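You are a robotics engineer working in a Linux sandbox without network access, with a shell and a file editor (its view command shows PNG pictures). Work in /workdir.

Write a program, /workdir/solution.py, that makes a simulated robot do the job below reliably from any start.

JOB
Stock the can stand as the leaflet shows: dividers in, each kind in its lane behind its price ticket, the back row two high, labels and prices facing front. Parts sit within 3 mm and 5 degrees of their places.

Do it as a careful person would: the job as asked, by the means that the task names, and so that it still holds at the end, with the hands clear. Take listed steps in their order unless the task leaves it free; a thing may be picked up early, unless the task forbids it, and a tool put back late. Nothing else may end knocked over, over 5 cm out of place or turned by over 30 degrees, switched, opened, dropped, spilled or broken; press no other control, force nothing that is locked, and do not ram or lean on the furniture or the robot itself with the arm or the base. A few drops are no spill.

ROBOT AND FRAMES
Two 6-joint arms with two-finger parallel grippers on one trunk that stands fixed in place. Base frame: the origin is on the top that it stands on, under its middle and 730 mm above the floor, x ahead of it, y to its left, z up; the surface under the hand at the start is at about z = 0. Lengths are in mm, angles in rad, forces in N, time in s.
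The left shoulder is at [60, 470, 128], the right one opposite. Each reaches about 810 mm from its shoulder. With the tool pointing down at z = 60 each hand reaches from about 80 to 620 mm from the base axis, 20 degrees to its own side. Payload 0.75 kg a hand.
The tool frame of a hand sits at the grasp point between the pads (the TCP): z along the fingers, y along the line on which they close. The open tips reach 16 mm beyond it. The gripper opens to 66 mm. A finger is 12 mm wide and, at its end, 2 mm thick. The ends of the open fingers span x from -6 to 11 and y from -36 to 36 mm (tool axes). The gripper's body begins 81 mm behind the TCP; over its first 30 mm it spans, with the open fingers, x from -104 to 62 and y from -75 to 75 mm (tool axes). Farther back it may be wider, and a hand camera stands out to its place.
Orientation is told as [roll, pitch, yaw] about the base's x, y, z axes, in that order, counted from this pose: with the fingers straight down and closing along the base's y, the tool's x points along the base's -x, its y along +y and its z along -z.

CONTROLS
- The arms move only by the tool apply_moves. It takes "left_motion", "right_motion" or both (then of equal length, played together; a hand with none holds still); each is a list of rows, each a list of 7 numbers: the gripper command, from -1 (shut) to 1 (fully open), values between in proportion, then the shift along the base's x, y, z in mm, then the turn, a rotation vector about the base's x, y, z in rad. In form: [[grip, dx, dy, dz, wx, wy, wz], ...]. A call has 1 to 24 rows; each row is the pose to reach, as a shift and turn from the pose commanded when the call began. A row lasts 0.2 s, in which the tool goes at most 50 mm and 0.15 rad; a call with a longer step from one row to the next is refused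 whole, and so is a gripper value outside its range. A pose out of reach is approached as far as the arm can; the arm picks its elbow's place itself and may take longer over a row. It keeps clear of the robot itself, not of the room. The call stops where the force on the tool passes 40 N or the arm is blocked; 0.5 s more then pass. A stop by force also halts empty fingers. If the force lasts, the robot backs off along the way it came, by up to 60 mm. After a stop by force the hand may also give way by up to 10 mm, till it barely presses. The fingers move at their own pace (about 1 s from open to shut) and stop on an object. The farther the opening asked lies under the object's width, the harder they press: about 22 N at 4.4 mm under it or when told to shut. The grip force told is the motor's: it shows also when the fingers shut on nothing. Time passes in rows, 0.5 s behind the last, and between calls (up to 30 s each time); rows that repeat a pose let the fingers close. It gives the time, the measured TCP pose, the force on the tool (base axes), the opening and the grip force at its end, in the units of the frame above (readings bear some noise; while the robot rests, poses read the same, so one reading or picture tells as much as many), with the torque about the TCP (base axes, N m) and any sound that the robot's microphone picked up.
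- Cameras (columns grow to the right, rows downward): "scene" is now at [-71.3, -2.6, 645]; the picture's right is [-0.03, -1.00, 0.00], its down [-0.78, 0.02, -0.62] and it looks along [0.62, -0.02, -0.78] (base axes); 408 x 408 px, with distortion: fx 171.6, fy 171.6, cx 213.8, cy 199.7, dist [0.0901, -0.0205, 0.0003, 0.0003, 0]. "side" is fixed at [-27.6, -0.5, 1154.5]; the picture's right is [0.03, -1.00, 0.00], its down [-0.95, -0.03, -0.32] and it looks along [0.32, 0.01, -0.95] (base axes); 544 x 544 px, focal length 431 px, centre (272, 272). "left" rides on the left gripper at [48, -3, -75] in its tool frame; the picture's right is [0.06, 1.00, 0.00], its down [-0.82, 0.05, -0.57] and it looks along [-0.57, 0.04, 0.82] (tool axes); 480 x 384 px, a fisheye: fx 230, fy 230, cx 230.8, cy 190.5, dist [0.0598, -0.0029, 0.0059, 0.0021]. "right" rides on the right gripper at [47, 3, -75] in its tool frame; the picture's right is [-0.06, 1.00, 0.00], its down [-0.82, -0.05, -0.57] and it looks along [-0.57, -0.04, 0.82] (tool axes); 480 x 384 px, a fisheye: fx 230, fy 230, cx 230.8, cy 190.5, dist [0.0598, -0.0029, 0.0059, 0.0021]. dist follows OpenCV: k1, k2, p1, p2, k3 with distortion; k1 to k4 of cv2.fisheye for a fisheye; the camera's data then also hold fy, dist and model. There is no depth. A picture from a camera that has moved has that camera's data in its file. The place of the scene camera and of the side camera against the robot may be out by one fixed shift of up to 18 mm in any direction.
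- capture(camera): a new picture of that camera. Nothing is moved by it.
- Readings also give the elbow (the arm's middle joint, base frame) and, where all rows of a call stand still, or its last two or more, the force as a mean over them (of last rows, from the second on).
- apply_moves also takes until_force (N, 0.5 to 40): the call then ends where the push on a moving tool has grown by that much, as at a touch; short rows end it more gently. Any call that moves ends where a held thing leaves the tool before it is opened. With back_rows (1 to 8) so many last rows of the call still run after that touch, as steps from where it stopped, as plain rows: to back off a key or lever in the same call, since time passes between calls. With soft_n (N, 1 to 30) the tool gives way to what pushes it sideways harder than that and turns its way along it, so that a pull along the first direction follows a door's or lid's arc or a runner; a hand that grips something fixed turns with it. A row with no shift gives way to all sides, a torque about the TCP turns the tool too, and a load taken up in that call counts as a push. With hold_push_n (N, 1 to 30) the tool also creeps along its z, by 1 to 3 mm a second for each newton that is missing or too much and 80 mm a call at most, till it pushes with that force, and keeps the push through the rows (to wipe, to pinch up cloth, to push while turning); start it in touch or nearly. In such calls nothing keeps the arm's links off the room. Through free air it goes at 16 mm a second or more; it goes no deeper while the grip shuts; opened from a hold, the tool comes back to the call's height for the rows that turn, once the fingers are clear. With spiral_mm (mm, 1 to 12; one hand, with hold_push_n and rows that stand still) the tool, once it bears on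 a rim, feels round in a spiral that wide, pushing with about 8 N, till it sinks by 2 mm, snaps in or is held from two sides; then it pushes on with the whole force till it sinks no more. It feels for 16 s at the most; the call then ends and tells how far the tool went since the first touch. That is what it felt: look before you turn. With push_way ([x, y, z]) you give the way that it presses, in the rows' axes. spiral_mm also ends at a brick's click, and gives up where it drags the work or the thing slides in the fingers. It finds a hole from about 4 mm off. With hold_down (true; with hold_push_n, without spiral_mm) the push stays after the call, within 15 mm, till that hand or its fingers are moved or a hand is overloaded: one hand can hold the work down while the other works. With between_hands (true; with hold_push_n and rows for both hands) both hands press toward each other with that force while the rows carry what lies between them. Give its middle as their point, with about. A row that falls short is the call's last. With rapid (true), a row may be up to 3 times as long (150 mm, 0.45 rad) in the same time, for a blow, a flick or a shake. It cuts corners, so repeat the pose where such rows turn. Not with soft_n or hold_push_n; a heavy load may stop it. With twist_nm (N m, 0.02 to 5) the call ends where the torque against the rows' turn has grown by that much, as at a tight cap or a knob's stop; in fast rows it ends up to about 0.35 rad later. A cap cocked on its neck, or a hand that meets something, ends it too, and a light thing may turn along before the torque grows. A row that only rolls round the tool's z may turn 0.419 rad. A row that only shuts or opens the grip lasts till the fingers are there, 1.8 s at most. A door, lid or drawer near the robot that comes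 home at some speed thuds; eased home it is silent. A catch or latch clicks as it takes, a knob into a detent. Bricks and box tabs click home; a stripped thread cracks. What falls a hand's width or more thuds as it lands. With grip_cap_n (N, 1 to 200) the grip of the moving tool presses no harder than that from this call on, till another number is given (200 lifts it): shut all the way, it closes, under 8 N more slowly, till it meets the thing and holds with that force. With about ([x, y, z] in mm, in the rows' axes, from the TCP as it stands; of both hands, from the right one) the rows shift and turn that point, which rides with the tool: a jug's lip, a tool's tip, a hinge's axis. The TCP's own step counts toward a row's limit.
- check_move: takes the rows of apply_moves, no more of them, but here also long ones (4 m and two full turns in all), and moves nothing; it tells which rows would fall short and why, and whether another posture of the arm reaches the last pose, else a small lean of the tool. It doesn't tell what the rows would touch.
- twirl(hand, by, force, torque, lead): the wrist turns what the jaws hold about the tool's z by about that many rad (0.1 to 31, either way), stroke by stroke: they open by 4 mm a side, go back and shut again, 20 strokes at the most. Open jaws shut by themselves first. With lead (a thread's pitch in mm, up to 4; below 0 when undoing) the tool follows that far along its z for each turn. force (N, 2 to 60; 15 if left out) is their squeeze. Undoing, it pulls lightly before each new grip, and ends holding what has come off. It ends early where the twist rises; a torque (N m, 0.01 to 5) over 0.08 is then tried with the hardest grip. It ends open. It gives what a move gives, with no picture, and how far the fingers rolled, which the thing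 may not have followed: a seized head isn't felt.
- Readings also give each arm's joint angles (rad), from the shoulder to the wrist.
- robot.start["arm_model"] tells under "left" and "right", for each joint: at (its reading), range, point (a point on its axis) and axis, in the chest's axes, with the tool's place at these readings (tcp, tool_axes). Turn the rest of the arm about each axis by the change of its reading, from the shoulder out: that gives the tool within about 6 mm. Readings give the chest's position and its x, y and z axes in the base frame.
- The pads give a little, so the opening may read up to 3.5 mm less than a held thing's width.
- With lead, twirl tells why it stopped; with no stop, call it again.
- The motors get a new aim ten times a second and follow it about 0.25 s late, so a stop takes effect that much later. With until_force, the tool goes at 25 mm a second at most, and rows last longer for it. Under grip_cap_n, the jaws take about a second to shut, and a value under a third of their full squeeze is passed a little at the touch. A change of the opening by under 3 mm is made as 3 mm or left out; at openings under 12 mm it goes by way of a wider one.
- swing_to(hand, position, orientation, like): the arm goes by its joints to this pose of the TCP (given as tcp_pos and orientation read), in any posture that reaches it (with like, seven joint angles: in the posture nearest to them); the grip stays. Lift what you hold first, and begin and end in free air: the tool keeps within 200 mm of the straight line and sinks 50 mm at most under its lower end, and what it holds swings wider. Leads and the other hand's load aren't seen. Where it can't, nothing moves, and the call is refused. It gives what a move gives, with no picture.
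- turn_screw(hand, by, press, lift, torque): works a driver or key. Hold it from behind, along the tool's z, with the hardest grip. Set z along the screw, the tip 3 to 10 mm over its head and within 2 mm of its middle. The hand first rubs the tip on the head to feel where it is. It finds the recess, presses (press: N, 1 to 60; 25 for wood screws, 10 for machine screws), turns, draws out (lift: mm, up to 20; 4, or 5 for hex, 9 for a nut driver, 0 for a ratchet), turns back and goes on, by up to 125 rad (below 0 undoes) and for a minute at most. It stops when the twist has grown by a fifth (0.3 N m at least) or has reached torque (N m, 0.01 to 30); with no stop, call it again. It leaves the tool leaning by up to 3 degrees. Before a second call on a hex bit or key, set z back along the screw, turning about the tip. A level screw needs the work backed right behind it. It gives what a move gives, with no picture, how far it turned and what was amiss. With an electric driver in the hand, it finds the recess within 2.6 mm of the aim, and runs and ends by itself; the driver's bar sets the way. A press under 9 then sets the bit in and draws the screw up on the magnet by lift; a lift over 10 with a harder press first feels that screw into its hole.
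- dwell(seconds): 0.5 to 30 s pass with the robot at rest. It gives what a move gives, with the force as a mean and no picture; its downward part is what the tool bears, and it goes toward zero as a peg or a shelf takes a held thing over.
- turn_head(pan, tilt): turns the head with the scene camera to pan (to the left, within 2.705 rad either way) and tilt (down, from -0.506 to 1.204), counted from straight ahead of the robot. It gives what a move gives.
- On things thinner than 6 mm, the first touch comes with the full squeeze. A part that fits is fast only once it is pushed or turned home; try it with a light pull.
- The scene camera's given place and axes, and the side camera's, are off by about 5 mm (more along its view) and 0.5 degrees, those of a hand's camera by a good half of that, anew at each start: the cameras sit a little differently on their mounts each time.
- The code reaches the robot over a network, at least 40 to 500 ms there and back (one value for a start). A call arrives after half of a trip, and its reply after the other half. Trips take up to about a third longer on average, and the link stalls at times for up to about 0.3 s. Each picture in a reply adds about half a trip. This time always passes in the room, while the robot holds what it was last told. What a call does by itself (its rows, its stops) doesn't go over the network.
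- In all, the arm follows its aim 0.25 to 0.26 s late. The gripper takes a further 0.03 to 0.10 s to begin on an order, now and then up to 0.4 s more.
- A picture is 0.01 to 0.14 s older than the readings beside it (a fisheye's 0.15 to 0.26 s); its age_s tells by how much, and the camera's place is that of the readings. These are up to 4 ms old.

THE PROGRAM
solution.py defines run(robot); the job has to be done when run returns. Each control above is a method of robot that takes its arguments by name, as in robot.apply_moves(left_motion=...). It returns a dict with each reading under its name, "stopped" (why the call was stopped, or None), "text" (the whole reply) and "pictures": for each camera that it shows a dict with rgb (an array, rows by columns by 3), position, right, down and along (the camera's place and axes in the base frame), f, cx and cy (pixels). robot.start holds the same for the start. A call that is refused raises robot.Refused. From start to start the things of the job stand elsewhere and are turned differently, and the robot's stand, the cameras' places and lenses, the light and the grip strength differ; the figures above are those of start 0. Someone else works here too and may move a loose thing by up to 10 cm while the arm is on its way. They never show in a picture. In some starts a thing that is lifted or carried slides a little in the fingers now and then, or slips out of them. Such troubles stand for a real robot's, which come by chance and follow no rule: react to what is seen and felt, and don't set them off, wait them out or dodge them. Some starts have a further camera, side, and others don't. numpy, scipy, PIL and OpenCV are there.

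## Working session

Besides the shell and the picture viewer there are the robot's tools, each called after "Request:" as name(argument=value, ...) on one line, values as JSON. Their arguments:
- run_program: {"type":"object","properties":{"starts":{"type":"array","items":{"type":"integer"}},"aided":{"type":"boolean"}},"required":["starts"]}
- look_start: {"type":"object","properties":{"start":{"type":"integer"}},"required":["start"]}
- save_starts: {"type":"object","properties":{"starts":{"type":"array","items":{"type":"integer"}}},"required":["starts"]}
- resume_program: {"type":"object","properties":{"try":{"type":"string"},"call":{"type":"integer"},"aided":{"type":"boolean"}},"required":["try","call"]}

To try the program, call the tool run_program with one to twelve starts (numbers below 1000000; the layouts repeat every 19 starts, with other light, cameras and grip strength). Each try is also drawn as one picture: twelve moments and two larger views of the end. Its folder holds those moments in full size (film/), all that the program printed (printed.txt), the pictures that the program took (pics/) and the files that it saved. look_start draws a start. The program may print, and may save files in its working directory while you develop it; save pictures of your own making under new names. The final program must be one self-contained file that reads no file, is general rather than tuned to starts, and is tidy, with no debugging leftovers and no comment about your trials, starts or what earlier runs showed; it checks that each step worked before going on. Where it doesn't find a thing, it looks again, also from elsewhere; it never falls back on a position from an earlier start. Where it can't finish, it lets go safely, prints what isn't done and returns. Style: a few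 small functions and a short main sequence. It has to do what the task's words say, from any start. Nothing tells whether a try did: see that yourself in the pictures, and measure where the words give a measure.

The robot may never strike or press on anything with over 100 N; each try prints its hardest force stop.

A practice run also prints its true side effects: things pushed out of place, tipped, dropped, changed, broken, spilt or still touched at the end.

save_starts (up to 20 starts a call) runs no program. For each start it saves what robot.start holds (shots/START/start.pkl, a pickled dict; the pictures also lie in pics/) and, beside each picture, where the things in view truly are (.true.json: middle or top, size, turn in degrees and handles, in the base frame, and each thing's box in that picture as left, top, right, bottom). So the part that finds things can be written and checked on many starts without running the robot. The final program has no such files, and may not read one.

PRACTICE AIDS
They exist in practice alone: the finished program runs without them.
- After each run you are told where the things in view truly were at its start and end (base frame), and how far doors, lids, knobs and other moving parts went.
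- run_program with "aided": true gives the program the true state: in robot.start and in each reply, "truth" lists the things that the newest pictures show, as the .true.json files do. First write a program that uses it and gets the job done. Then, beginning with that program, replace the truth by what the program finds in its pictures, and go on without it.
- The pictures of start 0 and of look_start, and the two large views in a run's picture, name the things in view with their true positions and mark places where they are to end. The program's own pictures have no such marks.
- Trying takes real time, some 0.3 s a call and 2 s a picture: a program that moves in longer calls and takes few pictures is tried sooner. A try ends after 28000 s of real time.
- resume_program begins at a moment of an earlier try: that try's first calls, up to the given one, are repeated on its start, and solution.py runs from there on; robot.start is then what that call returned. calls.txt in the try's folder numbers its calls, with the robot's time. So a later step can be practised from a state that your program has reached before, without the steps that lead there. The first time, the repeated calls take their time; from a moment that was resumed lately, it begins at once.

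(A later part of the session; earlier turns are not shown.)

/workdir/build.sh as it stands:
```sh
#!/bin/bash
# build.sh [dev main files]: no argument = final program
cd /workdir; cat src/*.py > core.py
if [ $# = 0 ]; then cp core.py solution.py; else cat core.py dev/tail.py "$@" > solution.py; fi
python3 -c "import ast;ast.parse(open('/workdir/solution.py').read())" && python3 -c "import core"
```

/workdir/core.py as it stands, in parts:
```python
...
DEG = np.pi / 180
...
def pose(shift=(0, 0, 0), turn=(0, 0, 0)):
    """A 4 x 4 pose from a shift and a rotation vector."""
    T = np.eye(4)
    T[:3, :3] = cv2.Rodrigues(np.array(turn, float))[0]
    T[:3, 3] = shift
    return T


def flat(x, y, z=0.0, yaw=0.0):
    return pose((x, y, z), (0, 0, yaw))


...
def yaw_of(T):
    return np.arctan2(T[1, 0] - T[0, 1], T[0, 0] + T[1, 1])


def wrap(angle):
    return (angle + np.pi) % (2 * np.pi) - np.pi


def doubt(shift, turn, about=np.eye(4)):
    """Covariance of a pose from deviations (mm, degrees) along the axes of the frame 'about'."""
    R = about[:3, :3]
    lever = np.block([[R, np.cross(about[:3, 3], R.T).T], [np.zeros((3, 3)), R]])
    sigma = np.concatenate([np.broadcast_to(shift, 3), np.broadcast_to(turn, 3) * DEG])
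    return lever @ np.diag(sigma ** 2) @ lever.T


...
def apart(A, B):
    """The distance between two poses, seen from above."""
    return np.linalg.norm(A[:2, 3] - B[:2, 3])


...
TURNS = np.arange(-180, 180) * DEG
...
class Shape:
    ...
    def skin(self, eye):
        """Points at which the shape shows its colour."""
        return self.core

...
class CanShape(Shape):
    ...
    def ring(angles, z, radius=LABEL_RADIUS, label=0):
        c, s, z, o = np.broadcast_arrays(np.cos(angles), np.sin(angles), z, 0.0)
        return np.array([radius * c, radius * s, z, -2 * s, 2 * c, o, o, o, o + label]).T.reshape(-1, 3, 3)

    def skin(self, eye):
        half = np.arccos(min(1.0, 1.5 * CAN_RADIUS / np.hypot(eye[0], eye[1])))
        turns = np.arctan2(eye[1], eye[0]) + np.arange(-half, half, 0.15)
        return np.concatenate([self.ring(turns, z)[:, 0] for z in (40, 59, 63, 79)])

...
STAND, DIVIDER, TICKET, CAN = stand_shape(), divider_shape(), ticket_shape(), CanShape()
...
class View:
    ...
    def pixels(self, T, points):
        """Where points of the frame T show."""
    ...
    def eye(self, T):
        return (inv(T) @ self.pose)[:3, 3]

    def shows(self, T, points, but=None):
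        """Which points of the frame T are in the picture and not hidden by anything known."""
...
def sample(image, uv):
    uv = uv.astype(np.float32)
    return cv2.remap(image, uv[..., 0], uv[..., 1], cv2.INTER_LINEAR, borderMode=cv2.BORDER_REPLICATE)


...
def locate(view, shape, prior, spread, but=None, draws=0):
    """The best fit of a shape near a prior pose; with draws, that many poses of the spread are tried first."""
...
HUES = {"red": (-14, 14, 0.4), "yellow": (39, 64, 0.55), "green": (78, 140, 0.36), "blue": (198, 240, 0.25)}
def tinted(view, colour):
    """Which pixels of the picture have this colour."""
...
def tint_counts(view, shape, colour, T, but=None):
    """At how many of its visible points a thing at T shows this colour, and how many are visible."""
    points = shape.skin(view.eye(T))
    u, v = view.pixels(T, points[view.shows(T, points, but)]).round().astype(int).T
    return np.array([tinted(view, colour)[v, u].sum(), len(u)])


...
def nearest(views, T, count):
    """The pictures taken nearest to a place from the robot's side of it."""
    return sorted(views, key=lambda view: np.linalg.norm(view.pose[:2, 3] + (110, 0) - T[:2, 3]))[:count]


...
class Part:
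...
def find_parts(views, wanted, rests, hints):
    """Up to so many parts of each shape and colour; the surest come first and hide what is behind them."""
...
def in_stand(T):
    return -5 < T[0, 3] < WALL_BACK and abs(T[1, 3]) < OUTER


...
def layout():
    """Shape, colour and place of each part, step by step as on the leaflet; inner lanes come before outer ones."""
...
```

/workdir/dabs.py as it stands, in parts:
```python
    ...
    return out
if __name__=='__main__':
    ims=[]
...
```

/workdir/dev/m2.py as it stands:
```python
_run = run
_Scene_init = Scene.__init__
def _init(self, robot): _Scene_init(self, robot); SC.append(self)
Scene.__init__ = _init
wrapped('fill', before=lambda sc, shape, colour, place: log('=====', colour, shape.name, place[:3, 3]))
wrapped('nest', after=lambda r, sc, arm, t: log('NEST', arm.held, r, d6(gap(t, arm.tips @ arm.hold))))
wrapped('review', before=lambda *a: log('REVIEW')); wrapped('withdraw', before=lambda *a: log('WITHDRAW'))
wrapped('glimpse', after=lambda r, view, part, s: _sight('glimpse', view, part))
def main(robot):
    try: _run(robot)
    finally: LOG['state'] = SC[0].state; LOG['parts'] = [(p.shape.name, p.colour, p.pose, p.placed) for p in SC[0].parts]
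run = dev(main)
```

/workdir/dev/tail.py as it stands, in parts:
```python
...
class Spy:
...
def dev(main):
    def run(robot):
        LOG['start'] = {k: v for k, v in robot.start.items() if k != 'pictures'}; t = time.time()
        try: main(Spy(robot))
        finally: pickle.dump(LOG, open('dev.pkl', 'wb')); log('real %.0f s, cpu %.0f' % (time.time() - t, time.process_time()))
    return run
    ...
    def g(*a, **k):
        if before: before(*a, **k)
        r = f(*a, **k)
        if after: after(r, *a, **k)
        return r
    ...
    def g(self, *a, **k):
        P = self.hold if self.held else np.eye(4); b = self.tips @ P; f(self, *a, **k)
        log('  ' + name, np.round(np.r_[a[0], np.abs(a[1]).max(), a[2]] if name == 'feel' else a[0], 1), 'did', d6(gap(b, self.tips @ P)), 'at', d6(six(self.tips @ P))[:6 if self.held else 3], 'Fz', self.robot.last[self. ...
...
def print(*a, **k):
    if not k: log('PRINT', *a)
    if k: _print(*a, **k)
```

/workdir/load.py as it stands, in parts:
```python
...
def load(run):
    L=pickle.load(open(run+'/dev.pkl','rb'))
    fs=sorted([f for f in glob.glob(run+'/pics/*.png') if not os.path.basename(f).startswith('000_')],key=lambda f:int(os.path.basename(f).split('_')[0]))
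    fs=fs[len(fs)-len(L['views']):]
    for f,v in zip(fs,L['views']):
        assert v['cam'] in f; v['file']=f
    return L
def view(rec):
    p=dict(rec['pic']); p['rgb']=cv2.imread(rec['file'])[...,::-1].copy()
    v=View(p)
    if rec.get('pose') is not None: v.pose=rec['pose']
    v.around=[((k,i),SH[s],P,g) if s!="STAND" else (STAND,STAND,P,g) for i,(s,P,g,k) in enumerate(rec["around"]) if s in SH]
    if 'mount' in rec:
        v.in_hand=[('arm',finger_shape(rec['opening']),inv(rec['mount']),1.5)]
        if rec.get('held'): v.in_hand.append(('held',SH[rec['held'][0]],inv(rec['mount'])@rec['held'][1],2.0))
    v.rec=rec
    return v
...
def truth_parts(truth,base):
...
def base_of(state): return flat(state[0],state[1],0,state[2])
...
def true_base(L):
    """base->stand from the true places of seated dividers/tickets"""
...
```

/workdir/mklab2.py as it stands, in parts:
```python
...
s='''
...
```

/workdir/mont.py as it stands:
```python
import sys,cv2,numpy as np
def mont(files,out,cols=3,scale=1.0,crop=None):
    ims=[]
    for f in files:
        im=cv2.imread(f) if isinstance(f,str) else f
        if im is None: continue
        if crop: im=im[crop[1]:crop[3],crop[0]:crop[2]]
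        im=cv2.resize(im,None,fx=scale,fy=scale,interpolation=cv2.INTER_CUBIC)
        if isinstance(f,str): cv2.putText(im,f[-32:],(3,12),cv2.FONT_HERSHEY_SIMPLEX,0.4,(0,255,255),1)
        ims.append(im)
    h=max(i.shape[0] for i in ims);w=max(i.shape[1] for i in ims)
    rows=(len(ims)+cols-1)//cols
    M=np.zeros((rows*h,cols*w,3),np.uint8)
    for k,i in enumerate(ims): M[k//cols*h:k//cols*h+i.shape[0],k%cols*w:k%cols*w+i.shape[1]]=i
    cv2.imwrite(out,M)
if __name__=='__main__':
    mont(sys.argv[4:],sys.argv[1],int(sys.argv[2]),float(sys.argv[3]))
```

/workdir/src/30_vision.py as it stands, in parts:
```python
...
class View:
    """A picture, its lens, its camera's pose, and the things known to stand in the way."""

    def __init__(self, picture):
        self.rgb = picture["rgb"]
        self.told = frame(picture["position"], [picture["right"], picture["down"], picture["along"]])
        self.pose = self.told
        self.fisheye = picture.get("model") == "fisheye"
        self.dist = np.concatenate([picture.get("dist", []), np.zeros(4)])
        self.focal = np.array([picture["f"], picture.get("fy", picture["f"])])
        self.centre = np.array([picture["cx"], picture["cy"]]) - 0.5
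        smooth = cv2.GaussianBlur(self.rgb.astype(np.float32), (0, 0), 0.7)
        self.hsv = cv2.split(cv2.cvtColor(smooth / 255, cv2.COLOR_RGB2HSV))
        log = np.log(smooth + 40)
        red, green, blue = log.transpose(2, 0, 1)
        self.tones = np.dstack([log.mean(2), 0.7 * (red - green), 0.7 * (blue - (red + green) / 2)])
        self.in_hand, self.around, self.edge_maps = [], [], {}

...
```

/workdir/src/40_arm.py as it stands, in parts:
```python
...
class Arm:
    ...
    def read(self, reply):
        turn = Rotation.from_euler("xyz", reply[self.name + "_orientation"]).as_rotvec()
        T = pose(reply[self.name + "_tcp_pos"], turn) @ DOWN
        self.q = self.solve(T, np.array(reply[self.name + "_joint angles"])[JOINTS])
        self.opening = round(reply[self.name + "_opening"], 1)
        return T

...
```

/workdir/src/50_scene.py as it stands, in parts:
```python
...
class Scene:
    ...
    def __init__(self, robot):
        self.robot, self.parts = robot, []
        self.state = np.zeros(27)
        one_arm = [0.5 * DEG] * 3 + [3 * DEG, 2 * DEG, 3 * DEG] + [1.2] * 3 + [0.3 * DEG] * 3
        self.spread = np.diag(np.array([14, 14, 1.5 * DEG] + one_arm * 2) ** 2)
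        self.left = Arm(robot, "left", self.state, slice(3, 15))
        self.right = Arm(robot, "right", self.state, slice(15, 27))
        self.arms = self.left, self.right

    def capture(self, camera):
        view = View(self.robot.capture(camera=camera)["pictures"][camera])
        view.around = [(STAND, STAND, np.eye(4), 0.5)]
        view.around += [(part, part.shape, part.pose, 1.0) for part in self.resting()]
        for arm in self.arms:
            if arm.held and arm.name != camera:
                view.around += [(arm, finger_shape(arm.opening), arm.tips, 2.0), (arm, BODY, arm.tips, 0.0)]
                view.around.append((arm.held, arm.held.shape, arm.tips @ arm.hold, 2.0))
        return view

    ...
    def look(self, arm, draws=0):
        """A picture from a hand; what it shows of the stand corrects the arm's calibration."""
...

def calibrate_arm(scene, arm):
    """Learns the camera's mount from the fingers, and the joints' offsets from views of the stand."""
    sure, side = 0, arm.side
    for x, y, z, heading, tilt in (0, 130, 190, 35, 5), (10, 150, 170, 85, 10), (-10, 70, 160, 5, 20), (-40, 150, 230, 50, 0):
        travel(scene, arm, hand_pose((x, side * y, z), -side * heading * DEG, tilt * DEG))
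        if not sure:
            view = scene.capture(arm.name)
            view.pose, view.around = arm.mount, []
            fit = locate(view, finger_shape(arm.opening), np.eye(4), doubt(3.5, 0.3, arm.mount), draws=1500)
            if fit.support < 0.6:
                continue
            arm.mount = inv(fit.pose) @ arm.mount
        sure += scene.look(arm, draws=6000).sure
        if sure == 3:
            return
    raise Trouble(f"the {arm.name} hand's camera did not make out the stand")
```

```bash
cd /workdir && cat > t63.py <<'E'
# t63.py RUN: first survey's findings against the truth
from load import *
import re,sys
for run in sorted(glob.glob(f'runs/{sys.argv[1]}_*')):
    L=pickle.load(open(run+'/dev.pkl','rb')); txt=open(run+'/dev.txt').read()
    F=re.findall(r'\[(\d+) \d+s\]  found (\w+) (\w+) (\S+) \[([^\]]*)\]',txt); c0=F[0][0]; F=[f for f in F if f[0]==c0]
    tr={}
    for r in L['views']:
        if r['call']<=int(c0):
            for t in r['truth'] or []: tr[tuple(t['centre'])]=t
    TP=truth_parts(tr.values(),base_of(L['state'])); o=''
    for f in F:
        p=np.array(f[4].split(),float); d=[(np.linalg.norm(T[:2,3]-p[:2]),wrap(p[3]*DEG-yaw_of(T))/DEG) for s,k,T in TP if k==f[1] and s.name==f[2]]
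        d=min(d) if d else (99,0)
        if d[0]>7 or abs(d[1])>8 or float(f[3])<0.45: o+=' %s%s %s d%.0f/%.0f'%(f[1][0],f[2][0],f[3],*d)+(' @%d,%d'%tuple(p[:2]) if d[0]>7 else '')
    print(run[9:],len(F),'min %.2f'%min(float(f[3]) for f in F),o)
E
python3 t63.py 027; python3 t63.py 026; python3 mont.py v/a.png 4 1.0 runs/027_start{10,13,17,18}/pics/000_scene.png
```

```text
start10 17 min 0.41  rc 0.69 d82/15 @-42,371 yc 0.56 d83/20 @-16,-336 gc 0.41 d83/-3 @66,-327
start11 19 min 0.57  rc 0.77 d85/16 @-80,386 yc 0.75 d84/21 @-20,-363 gc 0.57 d84/-5 @62,-351
start12 19 min 0.37  yc 0.73 d83/22 @5,-372 rc 0.62 d83/15 @-51,369 gc 0.59 d84/-4 @86,-353 wd 0.45 d305/-30 @284,210 bt 0.41 d3/-4 gc 0.39 d2/-0 gc 0.37 d0/2
start13 13 min 0.37  rc 0.64 d82/17 @0,369 bt 0.43 d3/-2 rt 0.40 d2/-1 yc 0.37 d85/22 @16,-347
start14 19 min 0.39  yt 0.76 d7/-1 @21,-206 yc 0.70 d79/20 @-23,-342 gt 0.70 d10/-1 @56,-218 yc 0.67 d9/-1 @142,-341 yc 0.67 d10/0 @-23,-425 rc 0.66 d83/14 @-54,370 rt 0.64 d9/-1 @135,-243 bt 0.61 d8/-1 @97,-231 gc 0.42 d10/0 @60,-425 gc 0.50 d10/0 @143,-425 gc 0.39 d78/-6 @59,-342
start15 19 min 0.37  wd 0.83 d9/0 @23,226 wd 0.83 d9/0 @17,254 wd 0.82 d8/1 @11,281 yc 0.68 d83/21 @-61,-333 rc 0.66 d92/16 @-37,371 rc 0.66 d9/1 @34,464 rc 0.63 d9/1 @45,381 bc 0.60 d9/0 @-47,454 bc 0.58 d10/4 @116,475 bc 0.57 d9/3 @127,391 gc 0.54 d84/-4 @21,-324 gt 0.37 d9/-9 @51,-219
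start16 19 min 0.42  yc 0.67 d83/21 @-44,-373 rc 0.58 d88/15 @-38,372 gc 0.53 d83/-4 @38,-362 gc 0.44 d1/1 gc 0.42 d1/1
start17 18 min 0.54  yc 0.76 d83/23 @13,-367 rc 0.72 d86/16 @-16,392 yc 0.69 d8/3 @11,-450 yc 0.69 d7/-0 @179,-371 gc 0.69 d84/-4 @97,-369 gc 0.59 d8/2 @94,-453 gc 0.54 d9/1 @178,-455
start18 19 min 0.53  rc 0.73 d78/16 @-103,385 yc 0.72 d7/1 @110,-361 yc 0.70 d77/20 @-56,-354 yc 0.66 d7/1 @-59,-437 gc 0.57 d78/-3 @27,-357 gc 0.57 d7/3 @23,-441 gc 0.56 d8/1 @106,-444 wd 0.55 d478/17 @285,-223
start9 19 min 0.55  yc 0.73 d79/21 @-59,-331 rc 0.71 d81/13 @8,340 gc 0.62 d79/-5 @23,-333
start0 19 min 0.44  rc 0.71 d81/14 @-75,337 wd 0.68 d8/-0 @104,226 yc 0.67 d79/20 @66,-341 gc 0.50 d78/-6 @149,-350 bt 0.44 d5/-8 yt 0.44 d4/-2
start1 19 min 0.43  yc 0.71 d84/21 @-65,-377 rc 0.66 d85/16 @-57,372 gc 0.56 d84/-5 @17,-368 gt 0.44 d3/5 gc 0.43 d1/1 gc 0.43 d1/0
start3 19 min 0.52  rc 0.72 d78/17 @-25,387 yc 0.67 d81/21 @-27,-316 gc 0.52 d81/-5 @56,-321
start4 19 min 0.51  rc 0.73 d88/16 @-78,391 yc 0.61 d83/20 @129,-333 yc 0.51 d2/123 gc 0.55 d2/-121 gc 0.54 d83/-4 @213,-338 gc 0.52 d2/-97
start5 17 min 0.42  rc 0.68 d82/16 @-25,368 yc 0.66 d84/21 @-5,-346 gc 0.45 d83/-5 @77,-358 yc 0.42 d2/-0 yc 0.42 d0/1
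start6 19 min 0.41  yc 0.78 d82/23 @90,-369 yc 0.63 d4/116 rc 0.62 d82/15 @-16,356 gc 0.57 d81/-5 @173,-358 gt 0.41 d4/-5
start7 19 min 0.53  yc 0.71 d84/22 @-42,-343 rc 0.64 d81/14 @-19,355 gc 0.55 d85/-5 @41,-342
start8 19 min 0.50  yc 0.69 d85/20 @-42,-377 rc 0.67 d83/14 @-25,386 gc 0.50 d84/-4 @41,-379
```

View /workdir/v/a.png

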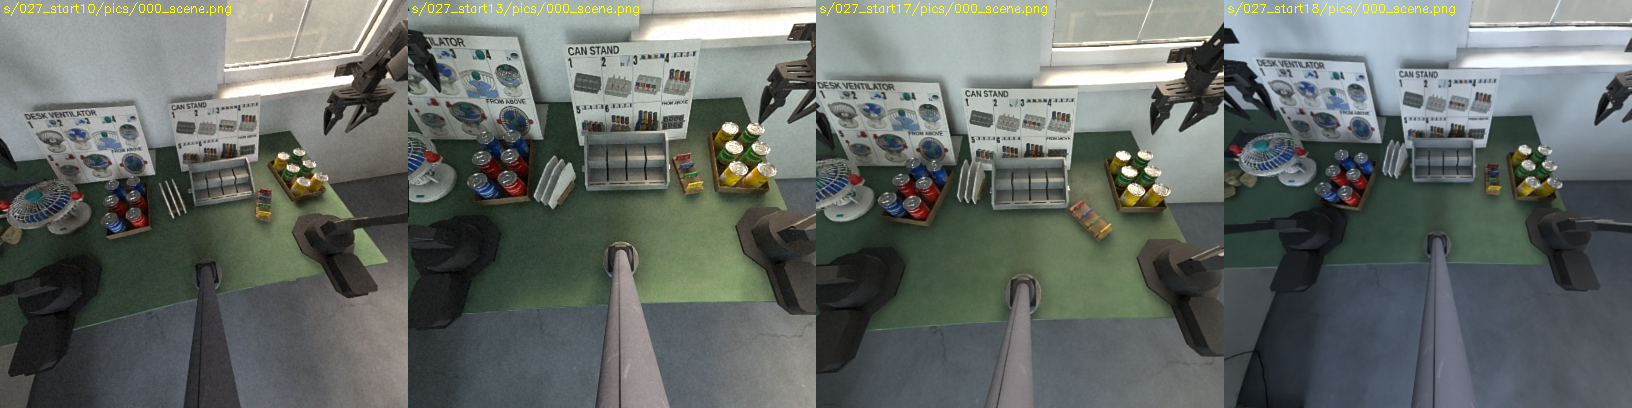

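```bash
cd /workdir && cat > surv.py <<'E'
from load import *
import re
def surveys(run):
    """[(call, views, base)] of all surveys of a run"""
    L=load('runs/'+run); txt=open(f'runs/{run}/dev.txt').read()
    calls=sorted({int(c) for c in re.findall(r'\[(\d+) \d+s\]  found',txt)}); R=[r for r in L['views'] if 'mount' in r]
    return L,[(c,[r for r in R if r['call']<=c][-16:]) for c in calls]
def views_of(recs,keep_stand=True):
    V=[view(r) for r in recs]
    for v in V: v.around=[a for a in v.around if a[0] is STAND or (keep_stand and in_stand(a[2]))]
    return V
E
cat > t64.py <<'E'
from surv import *
from mont import mont
import sys
ims=[]
for run in sys.argv[1:]:
    L,S=surveys(run); V=views_of(S[0][1])
    for i in (10,13,14,15):
        v=V[i]; im=v.rgb[::-1,::-1,::-1].copy(); m=np.zeros_like(im); m[tinted(v,'green')]=(0,255,0); m[tinted(v,'yellow')]=(0,255,255)
        ims+=[im,m[::-1,::-1].copy()] if i in(14,) else [im]
mont(ims,'v/a.png',5,0.8)
E
python3 t64.py 027_start10 027_start13
```

```text
(no output)
```

View /workdir/v/a.png

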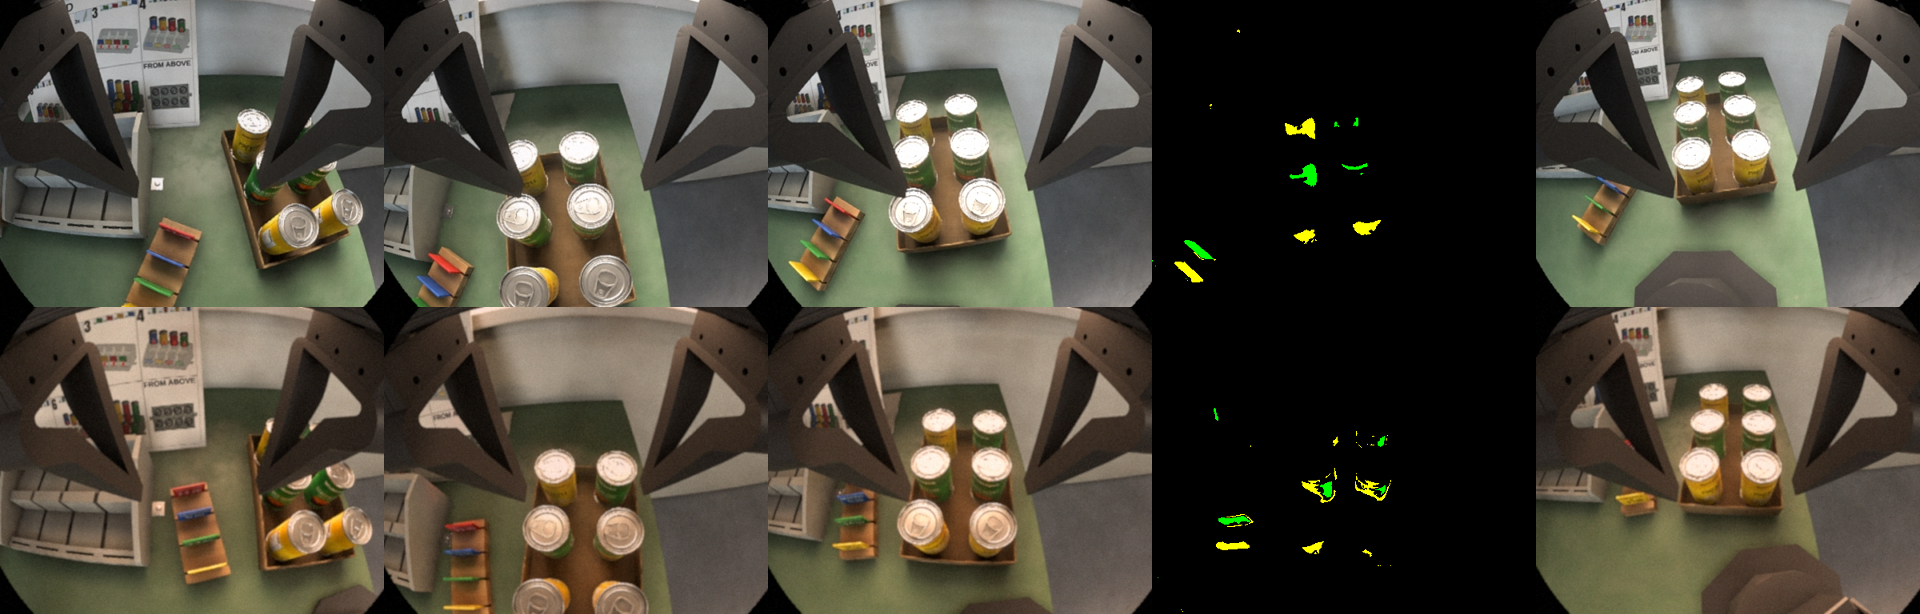

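```bash
cd /workdir && cat > t65.py <<'E'
from load import *
G={}; pts=np.mgrid[25:160:12,-120:121:12,45:46].reshape(3,-1).T.astype(float)
for run in sorted(glob.glob('runs/018_*')+glob.glob('runs/02[67]_*')):
    L=load(run); 
    for cam in 'left','right':
        R=[r for r in L['views'] if 'mount' in r and r['cam']==cam]; C=[]
        for r in R[:3]+R[5:6]:
            v=view(r); v.around=[]; p=pts[v.shows(np.eye(4),pts)]
            C.append(np.median(sample(v.rgb,v.pixels(np.eye(4),p)[None])[0],0) if len(p) else np.ones(3))
        C=np.array(C,float); g=C/C.mean(1,keepdims=True); G[run,cam]=g[:3].mean(0)
        if '027' in run: print(run[9:],cam,C[0],(g[:,0]/g[:,2]*100).round(),(g[:,1]*100).round())
pickle.dump(G,open('gains.pkl','wb'))
D=pickle.load(open('cans.pkl','rb'))
for c in HUES:
    for bal in 0,1:
        H=collections.defaultdict(list)
        for o in D:
            k=(o['run'],o['rec']['cam'])
            if o['colour']!=c or k not in G: continue
            w=o['w'][53:58]>0.3*o['w'].max()
            if w.sum()<20: continue
            px=o['rgb'][53:58][w].astype(np.float32)/(G[k] if bal else 1)
            H[k].append(np.median(cv2.cvtColor(np.float32(px[None]/255),cv2.COLOR_RGB2HSV)[0]+(180,0,0),0) if c!='red' else np.median((cv2.cvtColor(np.float32(px[None]/255),cv2.COLOR_RGB2HSV)[0]+(180,0,0))%360,0))
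        A=np.concatenate(list(H.values()))-(180,0,0)
        print(c,bal,'hue',np.percentile(A[:,0],(0,2,50,98,100)),'sat',100*np.percentile(A[:,1],(0,2,50,98,100)),'val',100*np.percentile(A[:,2],(0,2,50,100)))
E
python3 t65.py
```

```text
start10 left [91. 92. 86.] [106. 104. 101.  99.] [103. 104. 102. 103.]
start10 right [ 99.5 100.5  96. ] [104. 102. 106. 103.] [102. 103. 102. 103.]
start11 left [109. 111. 106.] [103. 105. 103. 102.] [102. 102. 102. 103.]
start11 right [83. 87. 83.] [100. 100.  99. 100.] [103. 103. 103. 105.]
start12 left [129. 123. 106.] [122. 121. 111. 120.] [103. 103. 103. 103.]
start12 right [137.5 131.  118.5] [116. 110. 109. 107.] [102. 103. 102. 104.]
start13 left [92.  88.5 80. ] [115. 116. 112. 118.] [102. 103. 100. 101.]
start13 right [98. 86. 74.] [132. 132. 136. 136.] [100. 101. 100. 101.]
start14 left [100. 102.  99.] [101. 102.  95.  96.] [102. 103. 103. 103.]
start14 right [90. 90. 86.] [105. 103.  99. 100.] [102. 102. 102. 102.]
start15 left [77. 82. 77.] [100. 103.  96.  97.] [104. 104. 104. 104.]
start15 right [77.  85.  79.5] [97. 96. 98. 97.] [106. 105. 105. 105.]
start16 left [157. 157. 147.] [107. 108. 102. 103.] [102. 103. 102. 103.]
start16 right [134. 137. 133.] [101. 102.  97. 100.] [102. 101. 102. 103.]
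start17 left [101.  111.5 109.5] [92. 94. 90. 94.] [104. 103. 104. 103.]
start17 right [88. 96. 93.] [95. 95. 91. 93.] [104. 104. 103. 103.]
start18 left [80.  82.5 78. ] [103. 102.  96. 103.] [103. 103. 103. 104.]
start18 right [76.5 80.  81. ] [94. 94. 93. 91.] [101. 101. 102. 102.]
start9 left [113.5 117.5 112. ] [101.  98.  99. 100.] [103. 103. 103. 103.]
start9 right [101.  103.5  98. ] [103. 104.  99. 102.] [103. 103. 103. 103.]
red 0 hue [0.  0.2 3.  6.1 8.8] sat [68.6 72.4 85.4 91.8 93. ] val [15.7 17.8 40.1 69.8]
red 1 hue [-0.6 -0.   2.4  5.3  7.9] sat [68.4 71.6 84.8 91.4 92.7] val [15.4 17.4 40.3 65.2]
yellow 0 hue [38.6 41.9 47.6 50.2 50.7] sat [75.9 83.  93.7 98.3 98.6] val [30.8 34.6 65.9 99.6]
yellow 1 hue [40.4 43.5 46.1 49.4 51.4] sat [73.4 82.7 93.5 98.3 98.6] val [31.1 34.6 65.8 93.2]
green 0 hue [ 86.7  91.5 124.9 131.3 132.2] sat [45.5 56.8 65.6 74.3 77.5] val [11.4 16.2 34.5 54.9]
green 1 hue [ 90.9  93.7 126.5 131.4 132.3] sat [42.7 51.7 65.2 72.8 76.5] val [11.  15.7 33.5 54.4]
blue 0 hue [216.6 217.1 219.8 225.5 231.8] sat [52.3 65.3 80.  85.3 86.1] val [13.3 16.5 42.4 79.2]
blue 1 hue [218.2 219.1 221.4 227.1 232.7] sat [54.8 66.4 80.7 85.5 86.8] val [14.1 16.6 43.9 80.7]
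```

```bash
cd /workdir && python3 - <<'E'
def sub(f,a,b):
    s=open(f).read(); assert a in s,(f,a); open(f,'w').write(s.replace(a,b,1))
f='src/30_vision.py'
sub(f,"def __init__(self, picture):","def __init__(self, picture, white=1.0):")
sub(f,"cv2.GaussianBlur(self.rgb.astype(np.float32), (0, 0), 0.7)","cv2.GaussianBlur(np.float32(self.rgb / white), (0, 0), 0.7)")
f='src/50_scene.py'
sub(f,"self.robot, self.parts = robot, []","self.robot, self.parts, self.whites = robot, [], {}")
sub(f,'["pictures"][camera])\n        view.around','["pictures"][camera], self.whites.get(camera, 1.0))\n        view.around')
sub(f,'''def calibrate_arm(scene, arm):
    """Learns the camera's mount from the fingers, and the joints' offsets from views of the stand."""
    sure, side = 0, arm.side''','''def colour_cast(views):
    """The strengths of red, green and blue in which the pictures show the grey stand."""
    points = np.mgrid[25:160:12, -120:121:12, 45:46].reshape(3, -1).T
    shown = [sample(view.rgb, view.pixels(np.eye(4), points[view.shows(np.eye(4), points, STAND)])[None])[0] for view in views]
    grey = np.median(np.concatenate(shown), 0)
    return grey / grey.mean()


def calibrate_arm(scene, arm):
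    """Learns the camera's mount from the fingers, and its colour cast and the joints' offsets from the stand."""
    sure, side = [], arm.side''')
sub(f,'''        sure += scene.look(arm, draws=6000).sure
        if sure == 3:
            return''','''        view = scene.look(arm, draws=6000)
        sure += [view] * int(view.sure)
        if len(sure) == 3:
            scene.whites[arm.name] = colour_cast(sure)
            return''')
f='load.py'
sub(f,"        assert v['cam'] in f; v['file']=f\n","""        assert v['cam'] in f; v['file']=f
    for cam in 'left','right':
        R=[r for r in L['views'] if 'mount' in r and r['cam']==cam]
        if len(R)>2:
            w=colour_cast([view(r) for r in R[:3]])
            for r in R[3:]: r['white']=w
""")
sub(f,"v=View(p)","v=View(p,rec.get('white',1.0))")
E
./build.sh dev/m2.py; cat > t66.py <<'E'
# first surveys offline: what is missed / false
from surv import *
import sys,time
from multiprocessing import Pool
def one(run):
    L,S=surveys(run); V=views_of(S[0][1]); t=time.process_time()
    wanted=collections.Counter((s,c) for s,c,_ in layout())
    P=find_parts(V,wanted,standing,layout()); t=time.process_time()-t
    tr={}
    for r in L['views']:
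        if r['call']<=S[0][0]:
            for x in r['truth'] or []: tr[tuple(x['centre'])]=x
    TP=truth_parts(tr.values(),base_of(S[0][1][-1]['state'])); o=''
    for p in P:
        d=min([apart(T,p.pose) for s,k,T in TP if k==p.colour and s is p.shape] or [999])
        if (d>16 and not(p.shape is CAN and p.colour!='blue' and 70<d<100)) or p.score<0.47: o+=' %s%s%.2f'%(p.colour[0],p.shape.name[0],p.score)+('@%d,%d'%tuple(p.pose[:2,3]) if d>16 and not 70<d<100 else '')
    wanted.subtract((p.shape,p.colour) for p in P)
    return '%s %.0fs'%(run,t)+''.join(' MISS %s%s'%(c[0],s.name[0])*n for (s,c),n in wanted.items())+o
if __name__=='__main__':
    cv2.setNumThreads(1)
    runs=sys.argv[1:] or [r[5:] for r in sorted(glob.glob('runs/018_*')+glob.glob('runs/02[67]_*'))]
    with Pool(2) as p:
        for o in p.imap(one,runs): print(o,flush=True)
E
OMP_NUM_THREADS=1 timeout 570 python3 t66.py 027_start{10,12,13,14,15,16,17,18} 026_start{0,1,5,6}; python3 t64.py 027_start10 027_start13
```

```text
027_start10 43s MISS gc MISS gc gc0.41
027_start12 45s MISS gc wd0.45@284,210 bt0.41 gc0.40
027_start13 42s MISS gt MISS gc MISS gc MISS gc yt0.47 rt0.40
027_start14 45s MISS gc MISS gc MISS gc
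027_start15 47s MISS gt MISS gc MISS gc
027_start16 48s gc0.40 gc0.39
027_start17 46s MISS wd
027_start18 46s wd0.55@285,-223
026_start0 51s gc0.46 bt0.44 yt0.44
026_start1 49s gt0.44
026_start5 46s MISS gc gc0.39
026_start6 41s MISS gt
```

View /workdir/v/a.png

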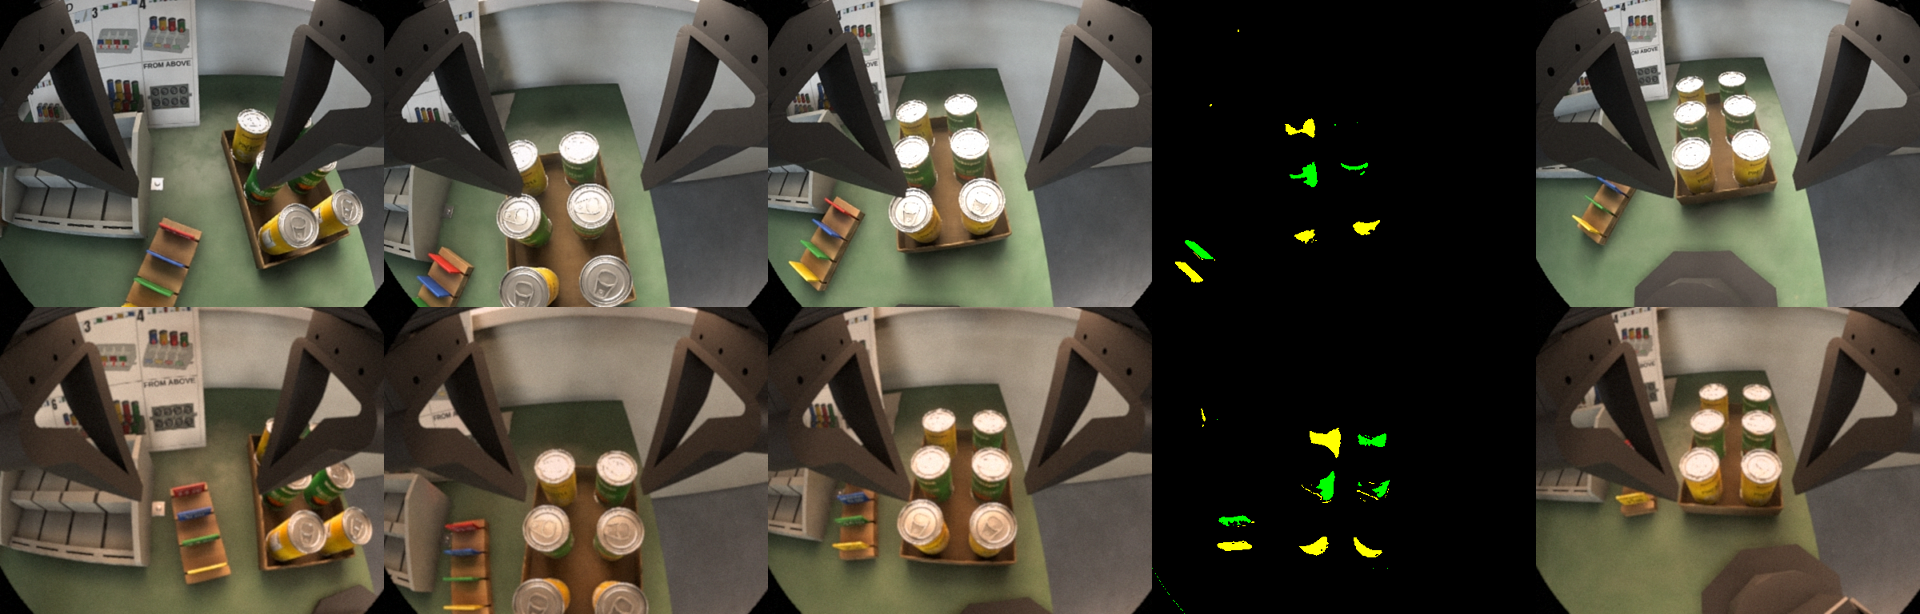

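```bash
cd /workdir && cat > t67.py <<'E'
# score components at true poses
from surv import *
import sys
for run in sys.argv[2:]:
    L,S=surveys(run); V=views_of(S[0][1]); tr={}
    for r in L['views']:
        if r['call']<=S[0][0]:
            for x in r['truth'] or []: tr[tuple(x['centre'])]=x
    b=true_base(L); TP=[Part(*t) for t in truth_parts(tr.values(),b)]
    for v in V: v.around=v.around+[(p,p.shape,p.pose,1.0) for p in TP]
    for p in TP:
        if p.colour[0]+p.shape.name[0] not in sys.argv[1].split(','): continue
        o=''; H=[]
        for v in nearest(V,p.pose,4):
            f=locate(v,p.shape,p.pose,doubt((3,3,1),(.5,.5,.1 if p.shape is CAN else 2.5)),p,draws=200); h=tint_counts(v,p.shape,p.colour,f.pose,p); o+=' | %.2f/%d t%d/%d'%(f.support,f.amount,*h)
            pts=p.shape.skin(v.eye(f.pose)); pts=pts[v.shows(f.pose,pts,p)]; u,w=v.pixels(f.pose,pts).round().astype(int).T; H+=list(np.array([c[w,u] for c in v.hsv]).T)
        H=np.array(H); print(run[9:],p,p.pose[:2,3].round(),o,'hue',np.percentile(H[:,0],(20,50,80)).round(),'sat',np.percentile(H[:,1]*100,(20,50,80)).round(),'v %.2f'%np.median(H[:,2]))
E
python3 t67.py gc,gt 027_start{10,13,14,15,11}
```

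```text
10 green ticket [ -71. -160.]  | 0.55/16 t58/60 | 0.70/16 t27/60 | 0.88/18 t60/60 | 0.00/0 t0/0 hue [105. 111. 117.] sat [36. 43. 49.] v 0.51
10 green can [  76. -410.]  | 0.58/62 t0/52 | 0.58/50 t22/72 | 0.60/41 t6/66 | 0.58/36 t0/0 hue [48. 63. 80.] sat [26. 36. 42.] v 0.34
10 green can [ 159. -400.]  | 0.58/52 t29/72 | 0.59/60 t11/48 | 0.60/39 t0/66 | 0.45/19 t23/28 hue [61. 80. 91.] sat [26. 34. 43.] v 0.33
13 green ticket [  32. -220.]  | 0.84/20 t33/60 | 0.69/18 t25/60 | 0.73/16 t28/60 | 0.83/5 t30/30 hue [ 91. 102. 109.] sat [31. 38. 47.] v 0.37
13 green can [  91. -437.]  | 0.60/54 t19/72 | 0.59/60 t0/48 | 0.57/42 t22/68 | 0.49/38 t22/46 hue [50. 68. 85.] sat [33. 46. 57.] v 0.30
13 green can [ 174. -446.]  | 0.58/57 t36/72 | 0.53/62 t5/56 | 0.67/41 t33/68 | 0.63/32 t19/59 hue [61. 76. 86.] sat [31. 43. 53.] v 0.27
14 green ticket [  59. -218.]  | 0.78/18 t40/60 | 0.84/18 t23/60 | 0.75/15 t35/60 | 0.65/14 t35/60 hue [ 83. 102. 112.] sat [32. 41. 50.] v 0.29
14 green can [  60. -424.]  | 0.63/54 t39/72 | 0.68/59 t0/48 | 0.64/42 t26/68 | 0.57/40 t20/40 hue [59. 80. 93.] sat [30. 40. 48.] v 0.34
14 green can [ 143. -424.]  | 0.67/56 t42/72 | 0.65/60 t19/48 | 0.73/41 t20/67 | 0.67/33 t14/55 hue [68. 87. 97.] sat [29. 36. 44.] v 0.30
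15 green ticket [  55. -221.]  | 0.81/18 t34/60 | 0.82/18 t60/60 | 0.79/19 t26/60 | 0.83/18 t28/60 hue [ 95. 107. 112.] sat [32. 39. 42.] v 0.37
15 green can [  31. -407.]  | 0.53/60 t18/68 | 0.72/49 t0/0 | 0.54/45 t24/72 | 0.16/11 t16/21 hue [ 54.  74. 104.] sat [33. 43. 52.] v 0.33
15 green can [ 113. -397.]  | 0.57/60 t31/64 | 0.86/47 t0/0 | 0.64/44 t39/70 | 0.53/35 t15/60 hue [65. 84. 97.] sat [31. 38. 47.] v 0.27
11 green ticket [   6. -235.]  | 0.92/17 t40/60 | 0.93/20 t46/60 | 0.84/16 t40/60 | 0.91/19 t60/60 hue [115. 121. 126.] sat [35. 43. 48.] v 0.41
11 green can [  75. -433.]  | 0.65/61 t38/60 | 0.75/54 t66/72 | 0.57/54 t21/40 | 0.69/42 t60/67 hue [ 87. 108. 120.] sat [37. 51. 63.] v 0.26
11 green can [ 157. -421.]  | 0.72/52 t62/72 | 0.64/62 t38/56 | 0.68/41 t57/65 | 0.58/14 t17/17 hue [ 91. 116. 125.] sat [38. 53. 69.] v 0.25
```

```bash
cd /workdir && cat > t68.py <<'E'
from surv import *
H=collections.defaultdict(list); SV={}
for run in [r[5:] for r in sorted(glob.glob('runs/018_*')+glob.glob('runs/02[67]_*'))]:
    L,S=surveys(run); V=views_of(S[0][1]); tr={}
    for r in L['views']:
        if r['call']<=S[0][0]:
            for x in r['truth'] or []: tr[tuple(x['centre'])]=x
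    try: b=true_base(L)
    except Exception: print('skip',run); continue
    TP=[Part(*t) for t in truth_parts(tr.values(),b)]
    def get(k): return [p for p in TP if p.shape is CAN and p.colour==k]
    b_,r,y,g=map(get,('blue','red','yellow','green'))
    b_.sort(key=lambda p:p.pose[0,3]); r.sort(key=lambda p:-p.pose[1,3]); y.sort(key=lambda p:p.pose[0,3]); g.sort(key=lambda p:p.pose[0,3])
    if [len(x) for x in (b_,r,y,g)]==[3,2,2,2]:
        for k,a,p,c in ('red',b_[0],r[1],r[0]),('yellow',y[0],y[1],g[1]),('green',g[0],y[1],g[1]): TP.append(Part(CAN,k,flat(*(a.pose+p.pose-c.pose)[:3,3])))
    SV[run]=([{k:x for k,x in r.items() if k not in('truth','fits')} for r in S[0][1]],[(p.shape.name,p.colour,p.pose) for p in TP])
    for v in V: v.around=v.around+[(p,p.shape,p.pose,1.0) for p in TP]
    def px(v,T,pts,but):
        pts=pts[v.shows(T,pts,but)]; u,w=v.pixels(T,pts).round().astype(int).T; return list(np.array([c[w,u] for c in v.hsv]).T)
    for p in TP:
        for v in nearest(V,p.pose,4):
            f=locate(v,p.shape,p.pose,doubt((2,2,1),(.5,.5,.1 if p.shape is CAN else 2.5)),p)
            H[p.colour+' '+p.shape.name]+=px(v,f.pose,p.shape.skin(v.eye(f.pose)),p)
            if p.shape is CAN: H['lid']+=px(v,f.pose,np.concatenate([CAN.ring(TURNS[::45],87,r)[:,0] for r in(8,17)]),p)
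    for v in V: H['table']+=px(v,np.eye(4),np.mgrid[-150:-20:20,-140:141:20,0:1].reshape(3,-1).T.astype(float),None)+px(v,np.eye(4),np.mgrid[190:230:20,-260:-200:10,0:1].reshape(3,-1).T.astype(float),None)
pickle.dump((dict(H),SV),open('hues.pkl','wb'))
E
cat > t69.py <<'E'
from load import *
from mont import mont
H,_=pickle.load(open('hues.pkl','rb')); ims=[]
for k in sorted(H,key=lambda k:k.split()[::-1]):
    A=np.array(H[k]); h=np.histogram2d(A[:,1],(A[:,0]+30)%360,(100,180),((0,1),(0,360)))[0]
    im=cv2.applyColorMap(np.uint8(255*np.log1p(h)/np.log1p(h.max()))[::-1],cv2.COLORMAP_INFERNO); im=cv2.resize(im,(360,200),interpolation=0)
    for x in range(0,330,30): im[:,x+30]//=2; im[:,x+30]+=50; cv2.putText(im,str(x),(x+20,198),0,.3,(255,255,255))
    for s in range(20,100,20): im[200-2*s]=im[200-2*s]//2+50
    cv2.putText(im,k+' v%.2f..%.2f'%tuple(np.percentile(A[:,2],(2,50))),(140,14),0,.45,(255,255,255)); ims.append(im)
mont(ims,'v/a.png',4)
E
timeout 570 python3 t68.py && python3 t69.py
```

```text
(no output)
```

View /workdir/v/a.png

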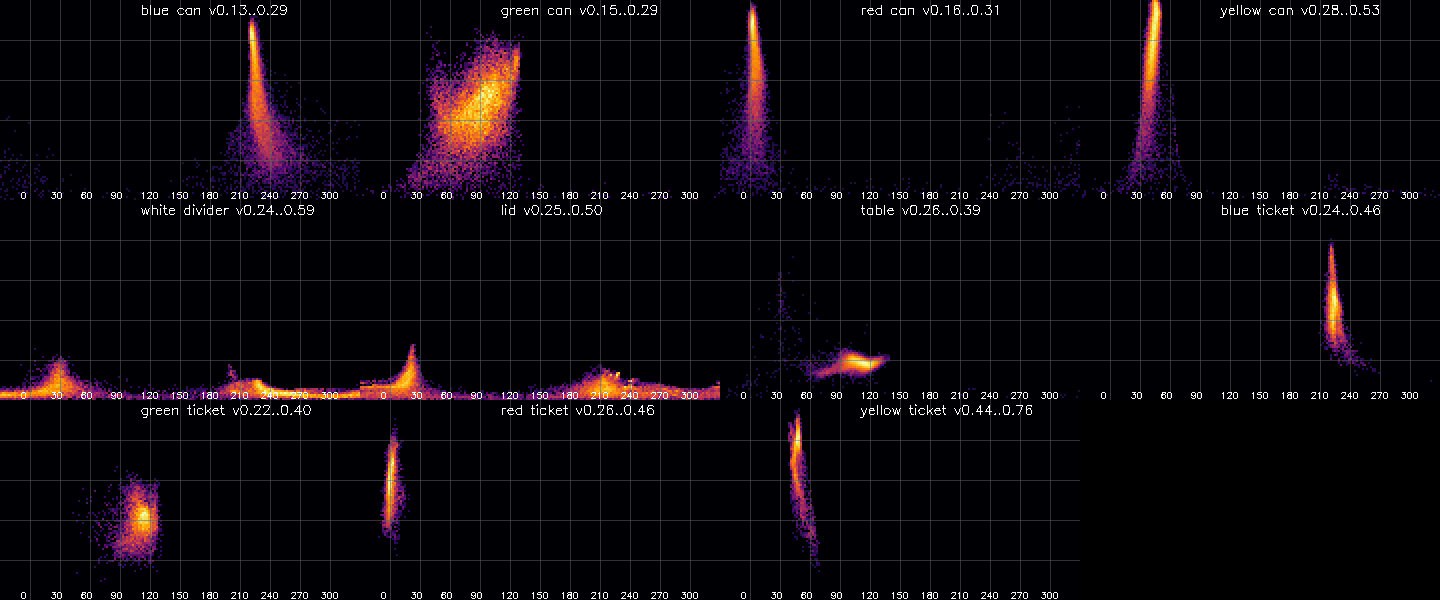

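```bash
cd /workdir && sed -i 's/^HUES = .*/HUES = {"red": (-14, 15, 0.38), "yellow": (38, 60, 0.5), "green": (60, 145, 0.28), "blue": (203, 248, 0.25)}/' src/35_finding.py && ./build.sh dev/m2.py && cat > t66.py <<'E'
# first surveys offline: what is missed / false
from surv import *
import sys,time
from multiprocessing import Pool
SV=pickle.load(open('hues.pkl','rb'))[1]
def one(run):
    recs,TP=SV[run]; V=views_of(recs); t=time.process_time()
    wanted=collections.Counter((s,c) for s,c,_ in layout())
    P=find_parts(V,wanted,standing,layout()); t=time.process_time()-t; o=''
    for p in P:
        d=min([apart(T,p.pose) for s,k,T in TP if k==p.colour and s==p.shape.name] or [999])
        if d>9 or p.score<0.47: o+=' %s%s%.2f'%(p.colour[0],p.shape.name[0],p.score)+('@%d,%d'%tuple(p.pose[:2,3]) if d>9 else '')
    wanted.subtract((p.shape,p.colour) for p in P)
    return '%s %.0fs'%(run[:3]+run[9:],t)+''.join(' MISS %s%s'%(c[0],s.name[0])*n for (s,c),n in wanted.items())+o
if __name__=='__main__':
    cv2.setNumThreads(1)
    with Pool(2) as p:
        for o in p.imap(one,sys.argv[1:] or list(SV)): print(o,flush=True,end=' | ')
E
(OMP_NUM_THREADS=1 python3 t66.py > t66.log 2>&1 &); sleep 575; cat t66.log
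```

```text
0180 44s rt0.47 gt0.46 | 0181 41s yt0.39 | 01810 42s MISS gc gc0.45 | 01811 44s | 01814 41s | 0183 41s gc0.47 | 0184 45s | 0185 44s | 0186 44s gt0.38 | 0187 46s | 0188 45s gt0.42 | 0189 46s | 0260 46s bt0.44 yt0.44 | 0261 44s gt0.44 | 0263 42s | 0264 45s | 0265 44s | 0266 45s gt0.41 | 0267 46s | 0268 44s | 02710 45s gc0.45 gc0.38 | 02711 46s | 02712 46s wd0.45@284,210 bt0.41 | 02713 44s yt0.47 rt0.40 gt0.38 | 
```

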